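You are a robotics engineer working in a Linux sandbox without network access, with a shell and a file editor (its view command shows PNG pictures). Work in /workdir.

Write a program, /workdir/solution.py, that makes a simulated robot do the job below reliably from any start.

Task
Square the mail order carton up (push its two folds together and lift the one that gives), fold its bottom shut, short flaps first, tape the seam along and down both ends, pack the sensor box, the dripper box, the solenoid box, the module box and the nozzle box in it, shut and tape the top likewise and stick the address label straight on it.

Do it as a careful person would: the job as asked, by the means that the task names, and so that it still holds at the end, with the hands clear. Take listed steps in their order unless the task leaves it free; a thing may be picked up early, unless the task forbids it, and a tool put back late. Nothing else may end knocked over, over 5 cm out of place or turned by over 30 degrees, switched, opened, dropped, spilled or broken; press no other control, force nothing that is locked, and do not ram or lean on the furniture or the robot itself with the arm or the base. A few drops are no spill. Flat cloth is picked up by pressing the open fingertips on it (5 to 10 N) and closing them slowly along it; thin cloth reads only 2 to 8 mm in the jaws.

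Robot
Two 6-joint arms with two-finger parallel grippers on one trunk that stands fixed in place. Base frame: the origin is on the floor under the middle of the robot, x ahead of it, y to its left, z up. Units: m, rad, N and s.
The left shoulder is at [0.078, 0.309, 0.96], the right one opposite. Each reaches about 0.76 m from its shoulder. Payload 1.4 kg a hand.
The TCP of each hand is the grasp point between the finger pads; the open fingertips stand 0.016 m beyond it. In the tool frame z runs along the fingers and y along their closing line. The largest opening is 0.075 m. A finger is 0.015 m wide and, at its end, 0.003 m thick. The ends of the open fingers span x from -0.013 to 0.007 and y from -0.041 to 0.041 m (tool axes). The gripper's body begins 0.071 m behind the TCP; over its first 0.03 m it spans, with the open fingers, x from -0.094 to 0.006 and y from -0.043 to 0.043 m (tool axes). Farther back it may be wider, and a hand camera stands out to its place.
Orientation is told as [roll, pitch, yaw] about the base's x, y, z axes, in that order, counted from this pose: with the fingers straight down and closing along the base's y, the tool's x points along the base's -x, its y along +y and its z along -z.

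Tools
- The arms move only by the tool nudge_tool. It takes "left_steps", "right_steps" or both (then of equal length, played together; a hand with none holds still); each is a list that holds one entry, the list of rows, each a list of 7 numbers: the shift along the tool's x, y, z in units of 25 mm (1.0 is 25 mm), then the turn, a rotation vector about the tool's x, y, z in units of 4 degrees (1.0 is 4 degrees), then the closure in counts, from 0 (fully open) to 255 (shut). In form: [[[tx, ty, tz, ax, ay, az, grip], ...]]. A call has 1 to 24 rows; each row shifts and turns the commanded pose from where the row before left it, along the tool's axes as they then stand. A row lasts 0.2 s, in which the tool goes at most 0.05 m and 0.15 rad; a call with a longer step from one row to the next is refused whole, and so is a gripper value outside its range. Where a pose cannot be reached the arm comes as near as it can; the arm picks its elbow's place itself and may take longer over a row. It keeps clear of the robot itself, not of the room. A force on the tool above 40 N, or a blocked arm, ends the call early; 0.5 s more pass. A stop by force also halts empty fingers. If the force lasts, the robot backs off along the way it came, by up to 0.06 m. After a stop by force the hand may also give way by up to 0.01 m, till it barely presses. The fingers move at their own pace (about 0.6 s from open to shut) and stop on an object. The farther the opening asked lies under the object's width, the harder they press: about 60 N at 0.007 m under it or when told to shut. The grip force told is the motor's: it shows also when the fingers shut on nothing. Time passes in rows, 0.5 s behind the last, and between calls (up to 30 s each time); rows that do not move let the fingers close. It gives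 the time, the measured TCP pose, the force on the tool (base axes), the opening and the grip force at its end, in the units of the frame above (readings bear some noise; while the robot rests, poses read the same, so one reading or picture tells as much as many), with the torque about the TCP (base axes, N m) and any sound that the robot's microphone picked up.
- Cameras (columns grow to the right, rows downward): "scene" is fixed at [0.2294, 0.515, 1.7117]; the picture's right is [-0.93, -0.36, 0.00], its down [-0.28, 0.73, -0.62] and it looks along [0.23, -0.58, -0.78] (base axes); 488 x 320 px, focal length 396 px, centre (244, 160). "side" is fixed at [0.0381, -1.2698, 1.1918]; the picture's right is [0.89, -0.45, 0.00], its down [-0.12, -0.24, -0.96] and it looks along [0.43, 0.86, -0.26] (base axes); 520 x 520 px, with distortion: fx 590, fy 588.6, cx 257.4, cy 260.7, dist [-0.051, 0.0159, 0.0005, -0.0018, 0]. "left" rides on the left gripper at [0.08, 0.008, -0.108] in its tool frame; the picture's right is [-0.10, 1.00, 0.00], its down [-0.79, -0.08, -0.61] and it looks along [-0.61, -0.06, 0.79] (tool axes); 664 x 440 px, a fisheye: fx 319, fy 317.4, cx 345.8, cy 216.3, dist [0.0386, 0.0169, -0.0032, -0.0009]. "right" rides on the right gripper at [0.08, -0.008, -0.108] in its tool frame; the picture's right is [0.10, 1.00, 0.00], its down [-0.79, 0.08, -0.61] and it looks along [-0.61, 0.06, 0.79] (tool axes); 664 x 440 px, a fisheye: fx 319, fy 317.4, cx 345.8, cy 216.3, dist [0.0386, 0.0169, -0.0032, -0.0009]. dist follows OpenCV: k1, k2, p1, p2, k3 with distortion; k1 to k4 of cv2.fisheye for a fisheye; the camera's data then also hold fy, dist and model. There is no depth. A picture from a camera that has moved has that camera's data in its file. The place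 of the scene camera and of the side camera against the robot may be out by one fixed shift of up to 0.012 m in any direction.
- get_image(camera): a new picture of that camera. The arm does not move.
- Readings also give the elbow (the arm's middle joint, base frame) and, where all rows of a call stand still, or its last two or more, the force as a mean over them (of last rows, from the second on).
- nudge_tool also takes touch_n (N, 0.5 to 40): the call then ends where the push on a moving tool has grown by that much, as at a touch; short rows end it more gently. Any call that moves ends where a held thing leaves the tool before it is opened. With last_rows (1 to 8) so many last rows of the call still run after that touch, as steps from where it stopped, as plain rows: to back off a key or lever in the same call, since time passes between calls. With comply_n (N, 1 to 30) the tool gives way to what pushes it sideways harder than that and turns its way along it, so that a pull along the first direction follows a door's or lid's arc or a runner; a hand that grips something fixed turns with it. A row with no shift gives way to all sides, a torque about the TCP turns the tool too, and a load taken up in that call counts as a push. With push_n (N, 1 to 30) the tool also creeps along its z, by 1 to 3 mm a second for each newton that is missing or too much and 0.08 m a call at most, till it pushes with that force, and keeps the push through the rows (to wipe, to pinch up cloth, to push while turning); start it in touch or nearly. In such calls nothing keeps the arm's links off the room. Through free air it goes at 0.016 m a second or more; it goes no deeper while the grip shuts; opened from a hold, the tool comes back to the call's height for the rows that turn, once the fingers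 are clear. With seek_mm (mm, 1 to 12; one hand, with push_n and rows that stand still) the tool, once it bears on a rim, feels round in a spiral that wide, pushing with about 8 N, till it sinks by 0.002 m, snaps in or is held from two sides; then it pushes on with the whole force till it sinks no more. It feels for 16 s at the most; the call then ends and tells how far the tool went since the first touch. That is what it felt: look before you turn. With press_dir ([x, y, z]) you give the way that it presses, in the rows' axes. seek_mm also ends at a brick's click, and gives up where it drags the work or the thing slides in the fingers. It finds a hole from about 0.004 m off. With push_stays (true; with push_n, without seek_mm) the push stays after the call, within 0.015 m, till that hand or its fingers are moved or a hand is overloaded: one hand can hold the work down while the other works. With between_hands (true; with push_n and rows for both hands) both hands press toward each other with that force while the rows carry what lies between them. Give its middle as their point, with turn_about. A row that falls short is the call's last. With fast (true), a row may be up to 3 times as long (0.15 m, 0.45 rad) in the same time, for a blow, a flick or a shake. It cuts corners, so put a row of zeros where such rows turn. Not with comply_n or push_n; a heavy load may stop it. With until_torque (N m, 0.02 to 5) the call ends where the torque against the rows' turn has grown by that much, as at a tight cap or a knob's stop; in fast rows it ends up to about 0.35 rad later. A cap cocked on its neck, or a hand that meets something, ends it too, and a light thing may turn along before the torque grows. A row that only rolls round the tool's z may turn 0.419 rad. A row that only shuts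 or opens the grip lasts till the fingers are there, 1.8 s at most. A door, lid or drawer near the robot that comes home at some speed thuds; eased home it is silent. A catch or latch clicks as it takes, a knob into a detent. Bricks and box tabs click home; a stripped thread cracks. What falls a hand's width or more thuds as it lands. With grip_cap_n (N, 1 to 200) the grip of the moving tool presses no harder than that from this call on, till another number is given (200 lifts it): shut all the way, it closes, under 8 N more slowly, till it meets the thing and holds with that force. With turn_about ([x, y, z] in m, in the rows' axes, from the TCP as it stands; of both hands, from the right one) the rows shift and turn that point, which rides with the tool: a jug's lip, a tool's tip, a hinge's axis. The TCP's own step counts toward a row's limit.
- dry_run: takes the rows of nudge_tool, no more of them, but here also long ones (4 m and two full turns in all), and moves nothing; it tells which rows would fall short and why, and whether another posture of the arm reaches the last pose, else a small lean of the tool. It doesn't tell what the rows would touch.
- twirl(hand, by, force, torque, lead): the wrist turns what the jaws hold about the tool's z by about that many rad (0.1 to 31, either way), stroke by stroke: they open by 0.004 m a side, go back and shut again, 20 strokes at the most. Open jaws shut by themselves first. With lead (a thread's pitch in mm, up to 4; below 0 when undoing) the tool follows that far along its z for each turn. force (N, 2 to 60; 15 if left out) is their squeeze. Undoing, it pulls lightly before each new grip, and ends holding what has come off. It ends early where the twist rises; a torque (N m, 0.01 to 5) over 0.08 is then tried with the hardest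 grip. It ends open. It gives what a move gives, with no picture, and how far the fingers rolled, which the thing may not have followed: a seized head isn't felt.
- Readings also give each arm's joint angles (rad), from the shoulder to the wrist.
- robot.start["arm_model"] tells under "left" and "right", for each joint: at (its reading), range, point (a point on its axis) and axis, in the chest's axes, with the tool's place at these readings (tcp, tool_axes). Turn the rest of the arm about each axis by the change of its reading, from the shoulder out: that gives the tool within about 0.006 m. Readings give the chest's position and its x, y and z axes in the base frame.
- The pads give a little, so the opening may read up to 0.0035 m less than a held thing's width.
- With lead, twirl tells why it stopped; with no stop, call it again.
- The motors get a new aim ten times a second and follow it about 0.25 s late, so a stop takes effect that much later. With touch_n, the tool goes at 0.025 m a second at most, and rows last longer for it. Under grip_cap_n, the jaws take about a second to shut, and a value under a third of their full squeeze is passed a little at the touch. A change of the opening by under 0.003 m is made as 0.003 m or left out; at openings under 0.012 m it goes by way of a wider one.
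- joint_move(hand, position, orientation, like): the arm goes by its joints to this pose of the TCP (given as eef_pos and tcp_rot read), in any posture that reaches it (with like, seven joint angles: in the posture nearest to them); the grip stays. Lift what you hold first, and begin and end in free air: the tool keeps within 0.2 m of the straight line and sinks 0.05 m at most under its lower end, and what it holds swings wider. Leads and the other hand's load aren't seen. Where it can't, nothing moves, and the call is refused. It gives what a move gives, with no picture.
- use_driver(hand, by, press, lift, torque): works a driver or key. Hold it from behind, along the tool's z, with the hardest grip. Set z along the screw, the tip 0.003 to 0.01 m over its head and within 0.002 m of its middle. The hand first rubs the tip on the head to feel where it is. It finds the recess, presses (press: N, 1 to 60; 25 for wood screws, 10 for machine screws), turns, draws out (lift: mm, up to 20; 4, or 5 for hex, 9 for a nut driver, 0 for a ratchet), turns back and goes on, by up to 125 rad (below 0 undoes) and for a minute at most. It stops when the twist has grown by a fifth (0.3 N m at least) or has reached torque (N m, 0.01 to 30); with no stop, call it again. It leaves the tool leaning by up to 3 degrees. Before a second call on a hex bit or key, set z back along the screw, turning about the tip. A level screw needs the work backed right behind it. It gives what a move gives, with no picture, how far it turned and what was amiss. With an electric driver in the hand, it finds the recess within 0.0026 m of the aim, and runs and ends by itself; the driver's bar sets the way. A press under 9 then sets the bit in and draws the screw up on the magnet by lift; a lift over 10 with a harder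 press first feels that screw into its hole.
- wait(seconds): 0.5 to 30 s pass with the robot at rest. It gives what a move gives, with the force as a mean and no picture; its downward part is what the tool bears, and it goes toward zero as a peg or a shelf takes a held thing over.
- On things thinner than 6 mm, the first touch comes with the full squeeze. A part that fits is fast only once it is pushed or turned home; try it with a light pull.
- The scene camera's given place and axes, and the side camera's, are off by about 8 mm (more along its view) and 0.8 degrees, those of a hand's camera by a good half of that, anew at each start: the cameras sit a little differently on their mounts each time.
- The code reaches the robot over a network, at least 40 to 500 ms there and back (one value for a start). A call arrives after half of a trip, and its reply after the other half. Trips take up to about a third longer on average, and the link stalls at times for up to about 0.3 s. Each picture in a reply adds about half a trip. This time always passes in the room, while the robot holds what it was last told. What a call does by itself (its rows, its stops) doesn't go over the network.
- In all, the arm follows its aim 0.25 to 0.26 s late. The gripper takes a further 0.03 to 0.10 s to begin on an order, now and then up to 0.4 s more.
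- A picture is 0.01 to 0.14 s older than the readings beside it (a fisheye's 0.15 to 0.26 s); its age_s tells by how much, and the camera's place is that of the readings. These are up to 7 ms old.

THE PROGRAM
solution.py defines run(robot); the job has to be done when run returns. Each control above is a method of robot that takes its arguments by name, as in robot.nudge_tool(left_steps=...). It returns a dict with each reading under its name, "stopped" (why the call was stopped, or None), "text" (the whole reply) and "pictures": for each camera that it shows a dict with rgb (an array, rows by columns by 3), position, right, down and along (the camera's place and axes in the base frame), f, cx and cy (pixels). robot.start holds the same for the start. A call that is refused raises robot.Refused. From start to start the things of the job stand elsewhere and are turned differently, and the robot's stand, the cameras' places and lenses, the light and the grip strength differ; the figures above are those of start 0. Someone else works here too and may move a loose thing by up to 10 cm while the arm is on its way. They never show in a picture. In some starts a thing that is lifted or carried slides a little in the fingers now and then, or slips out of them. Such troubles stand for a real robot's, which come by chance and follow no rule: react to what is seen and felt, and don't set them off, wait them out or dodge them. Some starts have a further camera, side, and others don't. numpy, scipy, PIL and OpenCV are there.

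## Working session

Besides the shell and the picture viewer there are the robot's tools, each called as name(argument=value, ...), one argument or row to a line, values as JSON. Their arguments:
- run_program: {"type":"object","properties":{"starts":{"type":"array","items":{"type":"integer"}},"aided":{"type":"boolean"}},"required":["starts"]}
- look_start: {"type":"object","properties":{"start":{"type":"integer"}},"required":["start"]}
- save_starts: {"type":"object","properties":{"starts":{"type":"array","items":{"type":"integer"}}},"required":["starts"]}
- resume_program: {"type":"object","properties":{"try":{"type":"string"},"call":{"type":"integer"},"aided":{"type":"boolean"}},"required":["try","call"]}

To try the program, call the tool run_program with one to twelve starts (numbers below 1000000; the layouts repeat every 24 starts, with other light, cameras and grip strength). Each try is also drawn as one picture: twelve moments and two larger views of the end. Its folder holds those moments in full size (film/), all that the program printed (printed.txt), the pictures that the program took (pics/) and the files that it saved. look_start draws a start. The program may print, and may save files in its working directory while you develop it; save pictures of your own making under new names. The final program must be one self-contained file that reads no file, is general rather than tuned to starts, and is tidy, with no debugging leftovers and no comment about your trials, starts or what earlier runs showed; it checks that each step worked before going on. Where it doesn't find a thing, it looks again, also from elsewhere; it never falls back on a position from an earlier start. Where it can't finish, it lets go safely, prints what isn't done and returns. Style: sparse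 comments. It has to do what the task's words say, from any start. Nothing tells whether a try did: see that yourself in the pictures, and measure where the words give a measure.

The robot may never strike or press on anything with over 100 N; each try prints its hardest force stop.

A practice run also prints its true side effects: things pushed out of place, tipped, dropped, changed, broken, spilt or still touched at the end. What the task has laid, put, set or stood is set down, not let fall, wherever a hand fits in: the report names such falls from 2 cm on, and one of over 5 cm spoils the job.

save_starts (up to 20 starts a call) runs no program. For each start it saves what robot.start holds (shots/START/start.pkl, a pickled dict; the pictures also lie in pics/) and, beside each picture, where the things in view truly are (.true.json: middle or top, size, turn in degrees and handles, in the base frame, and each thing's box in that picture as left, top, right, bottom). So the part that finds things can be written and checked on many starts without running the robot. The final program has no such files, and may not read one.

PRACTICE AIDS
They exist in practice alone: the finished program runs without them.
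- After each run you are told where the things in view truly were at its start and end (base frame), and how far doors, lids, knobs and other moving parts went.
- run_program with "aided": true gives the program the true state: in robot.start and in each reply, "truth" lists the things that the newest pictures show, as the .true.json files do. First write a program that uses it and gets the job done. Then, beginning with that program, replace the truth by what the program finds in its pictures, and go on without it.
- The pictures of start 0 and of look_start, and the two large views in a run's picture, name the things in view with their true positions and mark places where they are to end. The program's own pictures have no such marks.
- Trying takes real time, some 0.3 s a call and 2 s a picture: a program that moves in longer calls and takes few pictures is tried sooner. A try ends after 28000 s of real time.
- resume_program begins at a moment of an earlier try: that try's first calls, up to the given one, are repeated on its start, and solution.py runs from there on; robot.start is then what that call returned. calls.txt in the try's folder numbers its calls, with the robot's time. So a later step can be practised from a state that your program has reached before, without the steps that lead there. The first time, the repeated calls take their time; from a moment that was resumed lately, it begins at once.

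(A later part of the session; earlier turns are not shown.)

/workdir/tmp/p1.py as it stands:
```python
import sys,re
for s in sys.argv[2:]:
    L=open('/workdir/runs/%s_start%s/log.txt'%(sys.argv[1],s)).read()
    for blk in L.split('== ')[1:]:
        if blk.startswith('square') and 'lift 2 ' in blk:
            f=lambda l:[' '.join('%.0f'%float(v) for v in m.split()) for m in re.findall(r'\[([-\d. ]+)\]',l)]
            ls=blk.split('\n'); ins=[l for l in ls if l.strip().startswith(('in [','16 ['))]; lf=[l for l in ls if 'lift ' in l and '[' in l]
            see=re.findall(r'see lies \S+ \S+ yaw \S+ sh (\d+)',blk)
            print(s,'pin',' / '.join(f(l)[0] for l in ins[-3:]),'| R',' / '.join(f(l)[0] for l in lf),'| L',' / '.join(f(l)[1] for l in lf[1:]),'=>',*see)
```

resume_program(
  try="091_start46",
  call=208,
  aided=true,
)

```text
start 46: the program ran to its end; ended at 383 s after 43 calls; force stops 0; side effects: none; picture: runs/093_start46/film.png
truly, at the start (base frame, m): mail order carton middle [0.497, -0.266, 0.742], turned -83.0 degrees; sensor box middle [0.388, 0.049, 0.76], turned -180.0 degrees; mail order carton inside top [0.452, -0.272, 0.828], turned -83.0 degrees; dripper box middle [0.478, 0.036, 0.757], turned 78.0 degrees; solenoid box middle [0.473, 0.162, 0.76], turned 76.0 degrees; module box middle [0.538, -0.092, 0.756], turned -154.0 degrees; nozzle box middle [0.407, -0.071, 0.755], turned 1.0 degrees; address label middle [0.705, -0.073, 0.815], turned -68.0 degrees; mail order carton left bottom flap middle [0.403, -0.243, 0.749], turned to 0.0 degrees (shut 90.0, open 0.0); mail order carton front bottom flap middle [0.404, -0.278, 0.742], turned to 0.0 degrees (shut 90.0, open 0.0); mail order carton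 left wall middle [0.492, -0.231, 0.749], turned to 2.0 degrees (shut 90.0, open 0.0); mail order carton back bottom flap middle [0.425, -0.447, 0.752], turned to 0.0 degrees (shut 90.0, open 0.0); mail order carton right bottom flap middle [0.433, -0.481, 0.745], turned to -0.0 degrees (shut 90.0, open 0.0); mail order carton left top flap middle [0.581, -0.22, 0.749], turned to 0.0 degrees (shut 90.0, open 0.0); mail order carton back wall middle [0.518, -0.435, 0.752], turned to 178.0 degrees (shut 90.0, open 0.0); mail order carton front top flap middle [0.59, -0.254, 0.742], turned to 0.0 degrees (shut 90.0, open 0.0)
truly, at the end (base frame, m): mail order carton middle [0.532, -0.233, 0.742], turned -81.0 degrees; sensor box middle [0.339, 0.3, 0.76], turned 152.0 degrees; mail order carton inside top [0.488, -0.24, 0.828], turned -81.0 degrees; dripper box middle [0.34, 0.181, 0.757], turned -173.0 degrees; solenoid box middle [0.473, 0.163, 0.76], turned 75.0 degrees; module box middle [0.587, 0.172, 0.756], turned -42.0 degrees; nozzle box middle [0.565, 0.302, 0.755], turned -27.0 degrees; address label middle [0.705, -0.073, 0.815], turned -68.0 degrees; mail order carton left wall middle [0.527, -0.198, 0.749], turned to 2.0 degrees (shut 90.0, open 0.0); mail order carton left bottom flap middle [0.438, -0.212, 0.749], turned to 0.0 degrees (shut 90.0, open 0.0); mail order carton left top flap middle [0.616, -0.184, 0.749], turned to 0.0 degrees (shut 90.0, open 0.0); mail order carton front bottom flap middle [0.44, -0.248, 0.742], turned to 0.0 degrees (shut 90.0, open 0.0); mail order carton back bottom flap middle [0.466, -0.415, 0.751], turned to 0.4 degrees (shut 90.0, open 0.0); mail order carton right bottom flap middle [0.475, -0.449, 0.745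], turned to -0.0 degrees (shut 90.0, open 0.0); mail order carton front top flap middle [0.625, -0.218, 0.742], turned to 0.0 degrees (shut 90.0, open 0.0); mail order carton back wall middle [0.559, -0.401, 0.752], turned to 178.0 degrees (shut 90.0, open 0.0)
truly, parts that move: mail order carton left bottom flap turns from 90 (shut) to 0 (open) degrees: 0 at the start, 0 to 0 on the way, 0 at the end; mail order carton front bottom flap turns from 90 (shut) to 0 (open) degrees: 0 at the start, 0 to 0 on the way, 0 at the end; mail order carton left wall turns from 90 (shut) to 0 (open) degrees: 2 at the start, 2 to 2 on the way, 2 at the end; mail order carton back bottom flap turns from 90 (shut) to 0 (open) degrees: 0 at the start, 0 to 0.4 on the way, 0.4 at the end; mail order carton right bottom flap turns from 90 (shut) to 0 (open) degrees: -0 at the start, -0.1 to -0 on the way, -0 at the end; mail order carton left top flap turns from 90 (shut) to 0 (open) degrees: 0 at the start, 0 to 0 on the way, 0 at the end; mail order carton back wall turns from 90 (shut) to 0 (open) degrees: 178 at the start, 178 to 178 on the way, 178 at the end; mail order carton front top flap turns from 90 (shut) to 0 (open) degrees: 0 at the start, 0 to 0 on the way, 0 at the end
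```

```bash
cd /workdir && grep -v "TEXT\|creep" runs/093_start46/log.txt | cut -c1-170
```

```text
   tight holding the lower layer left 0.34 0.07
   tight lifting the fold right -0.29 0.56
ramp [ 30.  50. -15.]
   astray 210 left [0.02 0.05] [ 0.007 -0.018 -0.002 -0.03   0.006 -0.001] [-2.8  6.2  2.3]
  [215] confirm lies 0.538 -0.343 yaw 12 sh 2 fl [0 0 0 0] [0 0 0 0] | share 0.68 err 1 mm 0.2 deg sh 0 [0 0 0 0]
      in [ 3.  -0.4  0.6] [-7.9 11.2  4.1]
      16 [ 3.5 -1.6  4.5] [ -0.3 -10.    9.9]
      lift 2 [-5. -3. -1.] [-0.  1. -3.] [ 2.7 -7.8 -0.9] [-4.9 -0.9 19.2]
        true sh 2 moved [ 2. -1.  1.] [ 0.1 -0.2 -0.3] pin [ 1.4 -0.2  1.6] tilt 14 rot err [-1.  0. -0.] fl [-0. -0.  0.  0.]
      lift 11 [-3. 23.  3.] [ 0.  1. -1.] [ 2.9 -5.2 -1.7] [-8.7  7.8 17.5]
        true sh 2 moved [16. 24.  1.] [ 0.1 -0.2 -3.4] pin [ -9.1 -32.8   3.4] tilt 29 rot err [-0.  0. -1.] fl [ 0. -0.  0.  0.]
   reach left -0.1 [-1.123  1.595 -1.338 -1.053 -0.278 -0.206]
      lift 20 [-2. 22.  3.] [ 3.  8. -0.] [ 3.7 -5.2 -2.1] [-2.1  0.5  7. ]
        true sh 2 moved [16. 24.  1.] [ 0.1 -0.2 -3.4] pin [ -6.6 -25.7   3.9] tilt 36 rot err [-2.  1. -1.] fl [ 0. -0.  0.  0.]
   reach left -0.1 [-1.123  1.595 -1.338 -1.053 -0.278 -0.206]
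      lift 29 [-1. 22.  4.] [ 3. 10. -6.] [ 3.3 -4.6 -1.9] [-5.  -0.3 17.9]
        true sh 2 moved [16. 24.  1.] [ 0.1 -0.2 -3.4] pin [ -7.1 -23.8  -1.3] tilt 37 rot err [-1. -0.  0.] fl [ 0. -0.  0.  0.]
   reach left -0.1 [-1.123  1.595 -1.338 -1.053 -0.278 -0.206]
      lift 38 [-1. 19.  6.] [ 3.  9. -4.] [ 2.9 -5.2 -1.3] [-3.5 -2.4 16.6]
        true sh 2 moved [16. 24.  1.] [ 0.1 -0.  -3.4] pin [ -6.9 -24.2  -0.2] tilt 37 rot err [-1. -0.  0.] fl [ 0. -0.  0.  0.]
   reach left -0.1 [-1.123  1.581 -1.342 -1.058 -0.276 -0.206]
  [251] see lies 0.545 -0.317 yaw 9 sh 2 fl [0 0 0 0] [0 0 0 0] | share 0.92 err 2 mm 0.2 deg sh 0 [0 0 0 0]
```

```bash
cd /workdir; wc -l src/*.py; sed -n 1,260p src/job.py
```

```text
    78 src/aid.py
   410 src/arm.py
    93 src/base.py
    52 src/cam.py
    91 src/carton.py
    96 src/dev.py
   312 src/eyes.py
  1148 src/job.py
    68 src/kin.py
   369 src/see.py
  2717 total


# ---------------------------------------------------------------- the job
GUN_BALLS = np.array([[0.04 + 0.03 * math.cos(a), 0.007 + 0.03 * math.sin(a), 0, 0.03] for a in np.arange(6) * math.pi / 3]
                     + [[0.138, -0.044, z, 0.018] for z in (-0.012, 0.012)] + [[0.105, -0.03, 0, 0.026]]
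                     + [[x, -0.017, 0, 0.017] for x in (-0.14, -0.11, -0.08, -0.05, -0.02)])
ROLLER, ROLLER_R = np.array([0.143, -0.051, 0]), 0.011
FLOOR = TABLE + 2 * CARD
CORNER = np.array([0.007, 0.003, TIP])
# where the boxes go: from the carton's middle away from the left arm and to the left, and on which other box
SLOTS = {"module": (0.088, 0.033, None), "nozzle": (0.003, 0.033, None), "sensor": (0.071, -0.033, None),
         "dripper": (0.073, -0.033, "sensor"), "solenoid": (0.081, 0.033, "module")}
SPARE_SLOT = (-0.008, -0.033, None)
# where the carton stands for each part of the job: x, y and the heading of its seam
SHORT_FLAPS, TAPING, TIPPING, PACKING = (0.46, -0.14, -60 * D2R), (0.46, -0.14, -35 * D2R), (0.48, -0.1, 0), (0.425, -0.03, -42 * D2R)
LYING = (0.56, -0.205, -12 * D2R)


def on_table(place):
    return pose([*place[:2], TABLE], rz(place[2]))


def standing(place):
    """An open carton that stands upright at a place."""
    M = pose([*place[:2], TABLE + CARD / 2 + HIGH_LONG], rz(place[2] - math.pi / 2) @ ry(-math.pi / 2))
    return Carton(M @ pose([0, 0, -WIDE / 2 - CARD / 2]), math.pi / 2, [[math.pi / 2] * 4, [0] * 4])


def floor_frame(carton):
    """Frame on the floor of the open carton, x along it and away from the left arm."""
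    M = carton.middle
    return pose([*M[:2, 3], FLOOR], rz(wrap(math.atan2(M[1, 1], M[0, 1]) + 0.7, math.pi) - 0.7))


def end_walls(F):
    return [(F @ pose([end * (LONG / 2 + 0.1), 0, 0]), np.array([0.1, 0.1, up])) for end, up in ((-1, 0.215), (1, 0.183))]


def over_slot(F, T):
    """Where the tool last stops on its way down to these poses in the carton."""
    along, _, high = np.moveaxis((inv(F) @ T)[..., :3, 3], -1, 0)
    return pose(np.multiply.outer(0.25 * np.minimum(0.055 - along, 0), F[:3, 0]) + np.multiply.outer(np.maximum(0.025, 0.063 - high), EZ)) @ T


def arc(length, turn):
    return pose((length * np.sinc(turn / 2 / math.pi))[:, None] * rz(turn / 2)[..., 0], rz(turn))


def gun_grasp(tilt, flip):
    return pose(GUN_GRIP, frame(ry(-np.asarray(tilt, float)) @ -EZ, y=flip * EY))


GUN_GRIP, GUN_TILTS = np.array([-0.07, -0.017, 0]), np.arange(0, 61, 10) * D2R
GUN_GRASPS, TAPING_GRASP = gun_grasp(GUN_TILTS, 1), gun_grasp(0.1, -1)


class Job(Eyes, Aided):
    def __init__(self, link):
        super().__init__(link)
        self.home = self.gun_spot = self.grasp = self.in_spare_slot = None
        self.cleared, self.gun_home, self.labelled = False, False, False
        self.long_flaps_shut, self.given_up = False, False
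        self.flat_tries, self.strips, self.drift = 0, 0, 0.0

    @property
    def taped(self):
        return self.carton.taped if self.carton else 0

    def flat_plan(self):
        """How far to push the flat carton sideways, then ahead and round, so that both hands can work on it."""
        M = self.carton.middle
        yaw = math.atan2(M[1, 0], M[0, 0])
        side, ahead, turn = grid(np.arange(-24, 25, 2) / 100, np.arange(25) / 100, np.arange(-50, 31, 4) * D2R + 2 * D2R)
        moves = pose(np.outer(side, EY)) @ arc(ahead, turn)
        front = M @ moves @ inv(M) @ self.carton.T
        x, y = front[:, 0, 3], front[:, 1, 3]
        far = np.hypot(x - self.left.base[0], y - self.left.base[1])
        off = np.maximum(np.abs(np.c_[x, far, yaw + turn] - [0.575, 0.712, -0.26]) - [0.035, 0.012, 0.12], 0) @ [1, 1, 0.15]
        cost = 10 * off + np.abs(side) + ahead + 0.12 * (side != 0) + 0.12 * (ahead != 0) + 9 * (0.11 * np.abs(turn) > ahead + 1e-6)
        cost += (0.07 if self.carton.shear == FLAT else 0.15) * ((side != 0) | (ahead != 0))
        nearest = M[0, 3] + side * M[0, 1] - (HIGH_LONG + FLAP) * M[0, 0] - 0.14 * abs(M[0, 1])
        cost += 100 * np.maximum(0.225 - nearest, 0) * (ahead != 0)
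        best = np.argsort(cost)[:600]
        rim = grid((-1, 0, 1), np.linspace(-1, 1, 7), (0,)).T * [HIGH_LONG + FLAP, (LONG + WIDE) / 2, 0] + [0, 0, 0.02]
        leaning = [[x, (LONG + WIDE) / 2 + z, z] for x in (0, 0.07, HIGH_LONG + FLAP) for z in (0.04, 0.08)]
        rim = np.vstack([rim, leaning, [[-0.03, -0.27, 0.03], [-0.03, -0.3, 0.05], [-0.07, -0.31, 0.05]]])
        ends = M @ moves[best]
        room = box_distance(rim @ np.swapaxes(ends[:, :3, :3], 1, 2) + ends[:, None, :3, 3], self.fixed(("table", *SLOTS))).min(-1)
        k = best[np.argmin(cost[best] + 20 * np.maximum(0.025 - room, 0))]
        print('   plan', x[k].round(3), y[k].round(3), ((yaw + turn[k]) / D2R).round(), 'room', room[best == k].round(3))  #dev
        return side[k], ahead[k], turn[k]

    def push_flat(self, contacts, normal, moves):
        """Pushes the flat carton by fingertips at points of its rim through moves, all given in its middle's frame."""
        c, M = self.carton, self.carton.middle
        frames = M @ moves[[0] * 4 + [*range(1, len(moves)), -1]]
        back, up = np.r_[0.035, 0.028, 0.016, 0.005, [0] * (len(moves) - 1), 0.02], np.r_[0.04, 0.008, [0.0035] * (len(moves) + 1), 0.03]
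        states = [c.but(T=F @ inv(M) @ c.T) for F in frames]
        ways, partner = {}, None
        for arm, point in contacts.items():
            tips = [np.r_[apply(F, point - b * normal)[:2], TABLE + u] for F, b, u in zip(frames, back, up)]
            normals = unit(-0.2 * frames[:, :3, :3] @ normal - EZ)
            ways[arm] = self.tip_way(arm, tips, normals, states, range(12), partner, "pushing the flat carton")
            partner = arm.solve(ways[arm])[0]
        self.reach_both({arm: way[0] for arm, way in ways.items()}, 0)
        self.confirm(*ways)
        self.follow({arm: way[1] for arm, way in ways.items()}, 0.06)
        self.refine(*ways, within=0.003)
        self.creep({arm: way[2:-1] for arm, way in ways.items()}, 0.05)
        self.follow({arm: way[-1] for arm, way in ways.items()}, 0.08)
        self.carton = states[-1]
        self.see_carton()

    def place_flat(self, side, ahead, turn):
        print('flat', self.carton.T[:2, 3], side, ahead, turn / D2R)  #dev
        if side:
            normal, stroke = np.sign(side) * EY, np.arange(0, min(abs(side), 0.1) + 0.01, 0.02)
            self.push_flat({self.arms[int(side > 0)]: -normal * (LONG + WIDE + CARD) / 2}, normal, pose(np.outer(stroke, normal)))
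        else:
            t = np.linspace(0, 1, 2 + int((ahead + 0.14 * abs(turn)) / 0.04))
            self.push_flat({arm: 0.14 * arm.side * EY - (HIGH_LONG + FLAP) * EX for arm in self.arms}, EX, arc(ahead * t, turn * t))

    def pin_way(self, c):
        """Poses of the shut left fingertips on their way onto the lower layer: between the layers if there is room, else onto its ledge."""
        if c.shear == FLAT:
            level = 6 + (0, 2, -2)[self.flat_tries % 3]
            steps, tilts = [(-40, 40), (-22, 9), *((x, level) for x in (-15, -8, -2, 4)), (9, 3)], (14,)
        else:
            depth = min(100 * math.sin(c.shear), 30)
            steps, tilts = [(-35, 40), (-20, 14), (0, 10), (depth, 8), (depth, 3)], range(35, 66, 5)
        tilt, lean, roll = grid(tilts, range(10, 61, 5), range(-10, 31, 10) if c.shear > FLAT else (0,)) * D2R
        tips = apply(c.T, [(x / 1000 - HIGH_LONG - FLAP, -0.02, z / 1000 - CARD / 2) for x, z in steps])
        options = pose(tips, (c.T[:3, :3] @ ry(-tilt) @ aimed(-math.pi / 2, lean, roll))[:, None]) @ pose(-CORNER)
        opened = [box for a in (40, 90, 125) for box in c.but(shear=a * D2R).boxes(without=(0, 4, 8, 9, 10, 11))] * int(c.shear > FLAT)
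        return options[self.choose(self.left, options, self.fixed(("table",)), self.fixed()[:1] + opened, 0, False, 0.3 * np.abs(lean - 0.6), "holding the lower layer")]

    def pin_layer(self, way):
        """Comes in over the lower layer's rim and bears down on it."""
        L = self.left
        trace = lambda tag: print('     ', tag, (apply(inv(self.carton.T) @ L.T, CORNER) * 1e3 + [137, 20, 1.75]).round(1), L.force)  #dev
        self.creep({L: way}, 0.03)
        trace('in')  #dev
        if L.tip[2] > TABLE + 0.009:
            raise Failed("the left fingertips have missed the lower layer")
        for force in (3, 7, 13):
            L.push = force * (0.33 * self.carton.T[:3, 0] - EZ)
            self.settle(L, hold=1)
        trace(16)  #dev

    def fold_way(self, c, angles, gap, partner):
        """Poses of the right hand that come up to the right fold, then have a fingertip under it at these angles."""
        table, *rest = self.fixed()
        tilt, lean, roll = grid(range(30, 61, 5), range(10, 51, 5), range(-15, 31, 15)) * D2R
        along, under, taper = (-0.105, 0.009, 0) if gap else (-0.04, 0.03, 0.25)
        slope = np.maximum(angles, (math.pi / 2 + taper - tilt)[:, None])
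        tips = [along, -LONG / 2, 0] - WIDE * rx(-angles)[..., 1] + under * rx(-slope)[..., 1]
        tips = np.concatenate([tips[:, :1] + [[0, -0.025, 0.04], [0, -0.02, 0.004]], tips], 1)
        tips[..., 2] = np.maximum(tips[..., 2], 0 if gap else 0.004)
        options = c.T @ pose(tips, (rx(tilt) @ aimed(0, lean, roll))[:, None]) @ pose(-self.right.point)
        cost = 2 * np.abs(tilt - 0.7 - taper / 2) + np.abs(roll)
        k = self.choose(self.right, options, rest, [table], gap, partner, cost, "lifting the fold")
        print('ramp', (np.array([tilt[k], lean[k], roll[k]]) / D2R).round())  #dev
        return options[k]

    def square(self):
        """Pushes the right fold toward the left one, whose layer the left hand holds, and lifts it: a flat carton a little, else up and over."""
        L, R, c = self.left, self.right, self.carton
        flat, inward = c.shear == FLAT, c.T[:3, 1]
        gap, angles = (0.075, np.linspace(c.shear, 38 * D2R, 5)) if flat else (0, np.linspace(c.shear, 135 * D2R, 9))
        L.point, R.point = CORNER, CORNER - 0.0405 * flat * EY
        pin = self.pin_way(c)
        above, beside, *way = self.fold_way(c, angles, gap, L.solve(pin[-1])[0])
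        self.reach_both({L: pin[0], R: above}, {L: 0, R: gap})
        self.confirm(L, R)
        self.follow({L: pin[1], R: beside}, 0.06)
        self.refine(R)
        self.flat_tries, k = self.flat_tries + 1, 0
        try:
            self.pin_layer(pin[2:])
            held, bearing = L.tip, L.goal @ pose(CORNER)
            # on the ledge, the fingertips swing round till their end lies level and their flank is clear of the rising flap
            swung = pose(bearing[:3, 3], c.T[:3, :3] @ ry(-3 * D2R) @ aimed(-55 * D2R, 47 * D2R)) if flat else bearing
            R.push, L.push = inward - 2.5 * EZ, L.push - 1.5 * inward
            self.follow({R: pose(-0.006 * inward) @ way[0]}, 0.04)
            for k, angle in enumerate(angles):
                rise = min(0.47, math.pi / 2 - angle) if k else -0.45 * flat
                R.push = (4.5 if k else 3.3) * (math.cos(rise) * inward + math.sin(rise) * EZ)
                self.follow({R: way[k], L: between(bearing, swung, min(k / 2, 1)) @ pose(-CORNER)}, 0.04 + 0.02 * angle)
                print('      lift', round(angle / D2R), ((R.T - R.goal)[:3, 3] @ c.T[:3, :3] * 1e3).round(), ((L.tip - held) @ c.T[:3, :3] * 1e3).round(), R.force, L.force)  #dev
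                self.aid_lift(k)  #dev
                if norm(L.tip - held) > 0.025 or R.miss > 0.045 or (k == 0 and flat and (R.T - R.goal)[:3, 3] @ inward > 0.01):
                    raise Failed("the fold doesn't give")
            self.link.wait(seconds=8)
        finally:
            self.carton = c.but(shear=max(c.shear, 0.78 * angles[k] - 15 * D2R))
            back = [T for T, angle in zip(way[:k + 1], angles) if angle > self.carton.shear - 0.3 + 0.15 * flat][::-1]
            R.push = None
            self.follow({R: [*back, pose(-0.03 * inward + 0.01 * EZ) @ back[-1]]}, 0.08)
            L.push = None
            self.follow({L: [pose(0.004 * EZ) @ L.goal, pin[1], pin[0]]}, 0.08)
            L.point = R.point = TIP * EZ
        self.see_carton()

    def pinch(self, arm, force):
        arm.holds = "carton"
        self.jaws({arm: 0}, grip_cap_n=force)

    def carry_way(self, flaps, choices):
        """Goes through lists of moves of the carton till a hand can do one by pinching one of these flaps: a score, the hand and its poses."""
        c, best = self.carton, (-np.inf, None, None)
        k, along, lean, flip = grid(flaps, (-0.025, 0, 0.025), np.arange(-65, 66, 5) * D2R, (1, -1))
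        out = np.sign(k - 7.5)[:, None]
        grasps = pose((FLAP / 2 - 0.02) * out * EX + np.outer(along, EY), frame(-out * rz(lean)[..., 0], y=flip[:, None] * EZ))
        grasps = c.plates()[0][k.astype(int), None] @ np.stack([pose(0.05 * out * EX) @ grasps, grasps], 1)
        costs = {arm: 8 * np.abs(along) + 0.1 * np.abs(lean) + 20.0 * (self.rate(arm, grasps, c.boxes(), gap=0.04, partner=False) < 0.3) for arm in self.arms}
        for moves in choices:
            for arm, cost in costs.items():
                ways = np.concatenate([grasps, moves @ grasps[:, 1:], moves[-1] @ grasps[:, :1]], 1)
                score = self.rate(arm, ways, self.fixed(), gap=0.04, partner=False, keep=150, cost=cost) - cost
                if score.max() > best[0] + 0.1:
                    best = score.max(), arm, ways[score.argmax()]
                    self.pick = [m is moves for m in choices].index(True)  #dev
            if best[0] > 0.25:
                break
        print('   carry', best[1].hand, round(best[0], 2), self.pick)  #dev
        return best

    def carry(self, arm, way, load=None):
        """Pinches a flap and takes the carton along."""
        self.park(self.other(arm))
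        self.approach(arm, way, 0.06, 0.004)
        self.confirm(arm)
        self.follow({arm: way[1]}, 0.06)
        self.pinch(arm, 30 if load else 60)
        arm.load = load and (load, apply(inv(way[1]), self.carton.middle[:3, 3]))
        try:
            self.follow({arm: way[2:-2]}, 0.09)
            arm.load = None
            self.follow({arm: way[-2]}, 0.03 if load else 0.08)
            if not load:
                self.refine(arm, within=0.004)
        finally:
            move = arm.goal @ inv(way[1])
            self.carton = self.carton.but(T=move @ self.carton.T).at_rest()
            self.jaws({arm: 0.05}, grip_cap_n=200)
            arm.release()
            self.follow({arm: move @ way[0]}, 0.06)
        self.see_carton()

    def slide(self, start, target, flaps):
        """Slides the carton by a flap so that a frame on it comes to a place, or part of the way; tells whether a hand could."""
        choices = [np.array([between(start, on_table(target), t) for t in np.linspace(0, part, 5)[1:]]) @ inv(start) for part in (1, 0.6, 0.35, 0.2)]
        score, arm, way = self.carry_way(flaps, choices)
        if score > -0.2:
            self.carry(arm, way)
        return score > -0.2

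    def slide_carton(self, target):
        c = self.carton
        if not self.slide(self.foot_frame(), target, 4 + 4 * c.upper + np.flatnonzero(np.abs(c.flaps[c.upper]) < 20 * D2R)):
```

```bash
cd /workdir; cat src/exp38.py 2>/dev/null || cat exp38.py
```

```text
def run(robot):
    b = resume(robot, [(91, 46, '208'), (91, 25, '198'), (91, 34, open('/workdir/runs/091_start34/log.txt').read().split('== square')[0].rsplit('[', 1)[1].split()[0])])
    b.c0 = b.carton.but(); crops = []
    def lift(k):
        r = b.link.get_image(camera='left'); im = r['pictures']['left']['rgb']
        crops.append(cv2.resize(im[60:230, 260:410], None, fx=2, fy=2, interpolation=cv2.INTER_CUBIC))
        b.link.get_image(camera='scene')
        t = truth_carton(b.link.fresh, b.carton, b.G); L = b.left
        if t:
            D = inv(b.c0.T) @ t.T; P = inv(t.T) @ L.T
            print('        true sh %.0f' % (t.shear / D2R), 'moved', (D[:3, 3] * 1e3).round(), (logr(D[:3, :3]) / D2R).round(1), 'pin', (apply(P, CORNER) * 1e3 + [137, 20, 1.75]).round(1),
                  'tilt %.0f' % (math.atan2(P[0, 2], -P[2, 2]) / D2R), 'rot err', (logr(L.T[:3, :3] @ L.goal[:3, :3].T) @ t.T[:3, :3] / D2R).round(), 'fl', (t.flaps[0] / D2R).round())
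        cv2.imwrite('lift.png', np.hstack(crops)[..., ::-1])
    b.aid_lift = lift
    b.aid_step = lambda w: None
    b.attempt('square', b.square)
```

```bash
cd /workdir; python3 tmp/p1.py 091 25 27 31 34 35 36 37 40 42 43 44 46 | cut -c1-170 | head -150; cat src/carton.py
```

```text
25 pin 8 -2 6 / 7 -0 2 | R -3 0 -2 / 1 -0 -1 / -5 11 6 / -3 10 8 / -2 11 11 | L 1 -0 0 / -2 0 -2 / -1 0 -1 / -2 -0 -1 => 2
27 pin 6 -2 4 / 5 -6 6 | R -4 1 -0 / -1 1 2 / 2 -1 -3 / 2 -1 -1 / -1 5 6 | L 1 3 0 / 2 3 1 / 2 3 1 / 2 3 2 => 13
31 pin 7 -1 4 / 7 -1 2 | R -3 -0 -1 / 2 1 2 / 3 1 2 / 2 1 2 / 2 2 3 | L 4 2 2 / 4 2 2 / 5 2 3 / 5 1 3 => 12
34 pin 6 -2 5 / 6 -2 4 | R -2 1 1 / 2 2 -3 / -3 18 11 / -5 18 9 / -5 19 11 | L 5 -2 2 / 8 4 -1 / 8 4 0 / 8 4 -0 => 2
34 pin 5 -3 4 / 6 -2 4 | R -2 2 0 / 4 3 -0 / 4 2 -5 / -3 19 9 / -4 17 12 | L 4 0 1 / 4 2 1 / 5 4 -1 / 6 4 0 => 2
34 pin 6 -1 3 / 6 -1 3 | R -1 2 1 / 1 2 -1 / 4 1 -5 / 4 1 -4 / 1 7 3 | L 2 -0 1 / 5 2 1 / 5 2 2 / 6 2 2 => 10
35 pin 8 -1 3 / 9 -2 3 | R -6 -1 -1 / -1 -0 0 / 2 -0 0 / 3 2 3 / 2 3 5 | L 3 1 2 / 3 0 1 / 4 1 1 / 3 1 1 => 13
36 pin 7 -2 4 / 7 -2 2 | R -4 -2 -2 / -1 -1 3 / -0 0 4 / -0 1 3 / -1 1 4 | L 3 1 2 / 3 1 1 / 3 1 1 / 2 1 2 => 13
37 pin 7 -0 2 / 7 -1 1 | R -1 0 1 / -2 -0 -1 / -0 -0 1 / -0 1 2 / -1 2 3 | L 1 -0 1 / 1 1 1 / 0 -0 1 / 2 0 2 => 12
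40 pin 7 -2 4 / 7 -2 4 | R -3 -1 0 / -1 -0 0 / 2 -1 -2 / 3 -1 -1 / 2 1 2 | L 2 -0 1 / 4 2 1 / 4 1 1 / 11 2 2 => 9
42 pin 7 -0 3 / 7 -2 3 | R 3 -1 -0 / 7 0 5 / 8 -0 3 / 9 2 6 / 7 3 5 | L 1 -1 1 / 1 -1 0 / 2 -1 1 / 3 -1 2 => 12
43 pin 8 -1 4 / 8 -3 4 | R -0 -1 2 / 3 1 2 / 3 -1 -3 / 4 0 -2 / 2 2 2 | L 3 1 -0 / 3 1 -2 / 4 3 -1 / 5 3 -1 => 12
44 pin 7 -2 4 / 10 -4 5 | R -2 -1 -1 / 3 1 1 / 6 0 -0 / 5 1 1 / 3 3 3 | L 4 3 0 / 8 5 2 / 8 6 2 / 8 5 2 => 12
46 pin 4 -1 5 / 6 -4 6 | R -4 -4 -1 / -1 3 0 / -1 0 -1 / -4 19 2 / -4 17 2 | L 4 6 2 / 5 6 2 / 2 4 -1 / 2 4 0 => 2
46 pin 7 -4 5 / 6 -4 6 | R -7 -1 -1 / -0 0 1 / -3 16 4 / -4 12 5 / -3 14 5 | L 4 5 2 / 2 6 -0 / 2 6 -1 / 2 6 0 => 2
46 pin 5 -1 5 / 7 -7 7 | R -0 1 1 / 0 1 1 / -2 3 2 / 1 18 15 / 1 15 12 | L 1 7 0 / 1 6 -0 / 2 8 -2 / 1 7 -1 => 2


# ---------------------------------------------------------------- the carton's shape
TABLE = 0.74
LONG, WIDE, CARD = 0.24, 0.17, 0.0035
HIGH_LONG, HIGH_SHORT, FLAP, SLOT = 0.0505, 0.047, 0.0865, 0.002
WALLS = ("front", "right", "back", "left")  #dev
FLAT = 2 * D2R


def wall_frames(shear):
    """Wall frames in the carton's frame: x from bottom to top, z inward, origin on the card's mid-plane."""
    c, s = math.cos(shear), math.sin(shear)
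    corners = np.array([[0, LONG / 2, 0], [0, -LONG / 2, 0], [0, -LONG / 2 - WIDE * c, WIDE * s],
                        [0, LONG / 2 - WIDE * c, WIDE * s]]) + [0, 0, CARD / 2]
    frames = []
    for i, turn in enumerate((0, -shear, math.pi, math.pi - shear)):
        R = rx(turn)
        frames.append(pose((corners[i] + corners[(i + 1) % 4]) / 2 - R[:, 2] * CARD / 2, R))
    return frames


def carton_plates(T, shear, bottom, top):
    """Poses and half sizes of the four walls, the four bottom flaps and the four top flaps."""
    poses, halves = [None] * 12, [None] * 12
    for i, W in enumerate(wall_frames(shear)):
        W = T @ W
        high, half = (HIGH_SHORT, WIDE / 2) if i % 2 else (HIGH_LONG, LONG / 2)
        poses[i], halves[i] = W, (high, half, CARD / 2)
        for k, end, angle in ((4, -1, bottom[i]), (8, 1, top[i])):
            R = ry(-end * angle)
            poses[k + i] = W @ pose(np.array([end * high, 0, 0]) + end * FLAP / 2 * R[:, 0], R)
            halves[k + i] = (FLAP / 2, half - SLOT, CARD / 2)
    return np.array(poses), np.array(halves)


class Carton:
    """Its frame lies in the front wall: x runs from bottom to top, y along the seams, z toward the back wall."""

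    def __init__(self, T, shear=FLAT, flaps=np.zeros((2, 4)), taped=0):
        self.T, self.shear, self.flaps, self.taped = T, shear, np.array(flaps, float), taped
        self.flaps[:taped] = math.pi / 2

    def but(self, **changes):
        return Carton(**{**vars(self), **changes})

    def plates(self):
        return carton_plates(self.T, self.shear, *self.flaps)

    def boxes(self, without=()):
        return [box for i, box in enumerate(zip(*self.plates())) if i not in without]

    @property
    def middle(self):
        return self.T @ pose([0, -WIDE / 2 * math.cos(self.shear), CARD / 2 + WIDE / 2 * math.sin(self.shear)])

    def folded(self, end, walls, angle):
        flaps = self.flaps.copy()
        flaps[end, list(walls)] = angle
        return self.but(flaps=flaps)

    def on_flap(self, end, wall, radius, along=0.0, off=0.0):
        """A point on the outer face of a flap, counted from its crease."""
        return apply(self.plates()[0][4 + 4 * end + wall], [(2 * end - 1) * (radius - FLAP / 2), along, -CARD / 2 - off])

    @property
    def upper(self):
        return int(self.T[2, 0] > 0)

    @property
    def stands(self):
        return bool(abs(self.T[2, 0]) > 0.7)

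    @property
    def corners(self):
        return np.vstack([apply(P, half * grid(*[(-1, 1)] * 3).T) for P, half in self.boxes()])

    def at_rest(self):
        """The carton as it comes down on its lowest face."""
        M, axis = pose(self.middle[:3, 3]), self.T[:3, np.abs(self.T[2, :3]).argmax()]
        level = self.but(T=M @ pose(np.zeros(3), Rot.align_vectors([np.sign(axis[2]) * EZ], [axis])[0].as_matrix()) @ inv(M) @ self.T)
        return level.but(T=pose((TABLE - level.corners[:, 2].min()) * EZ) @ level.T)

    def toppled(self):
        """The carton as it would rest after slipping and falling to each of its four sides."""
        for way in (sign * unit(axis * [1, 1, 0]) for axis in self.T[:3, :3].T if abs(axis[2]) < 0.7 for sign in (-1, 1)):
            edge = pose((self.corners @ way).max() * way + TABLE * EZ)
            yield self.but(T=edge @ pose(-0.1 * way, rotv(np.cross(EZ, way) * math.pi / 2)) @ inv(edge) @ self.T)

    def moved(self, M):
        self.T = M @ self.T
```

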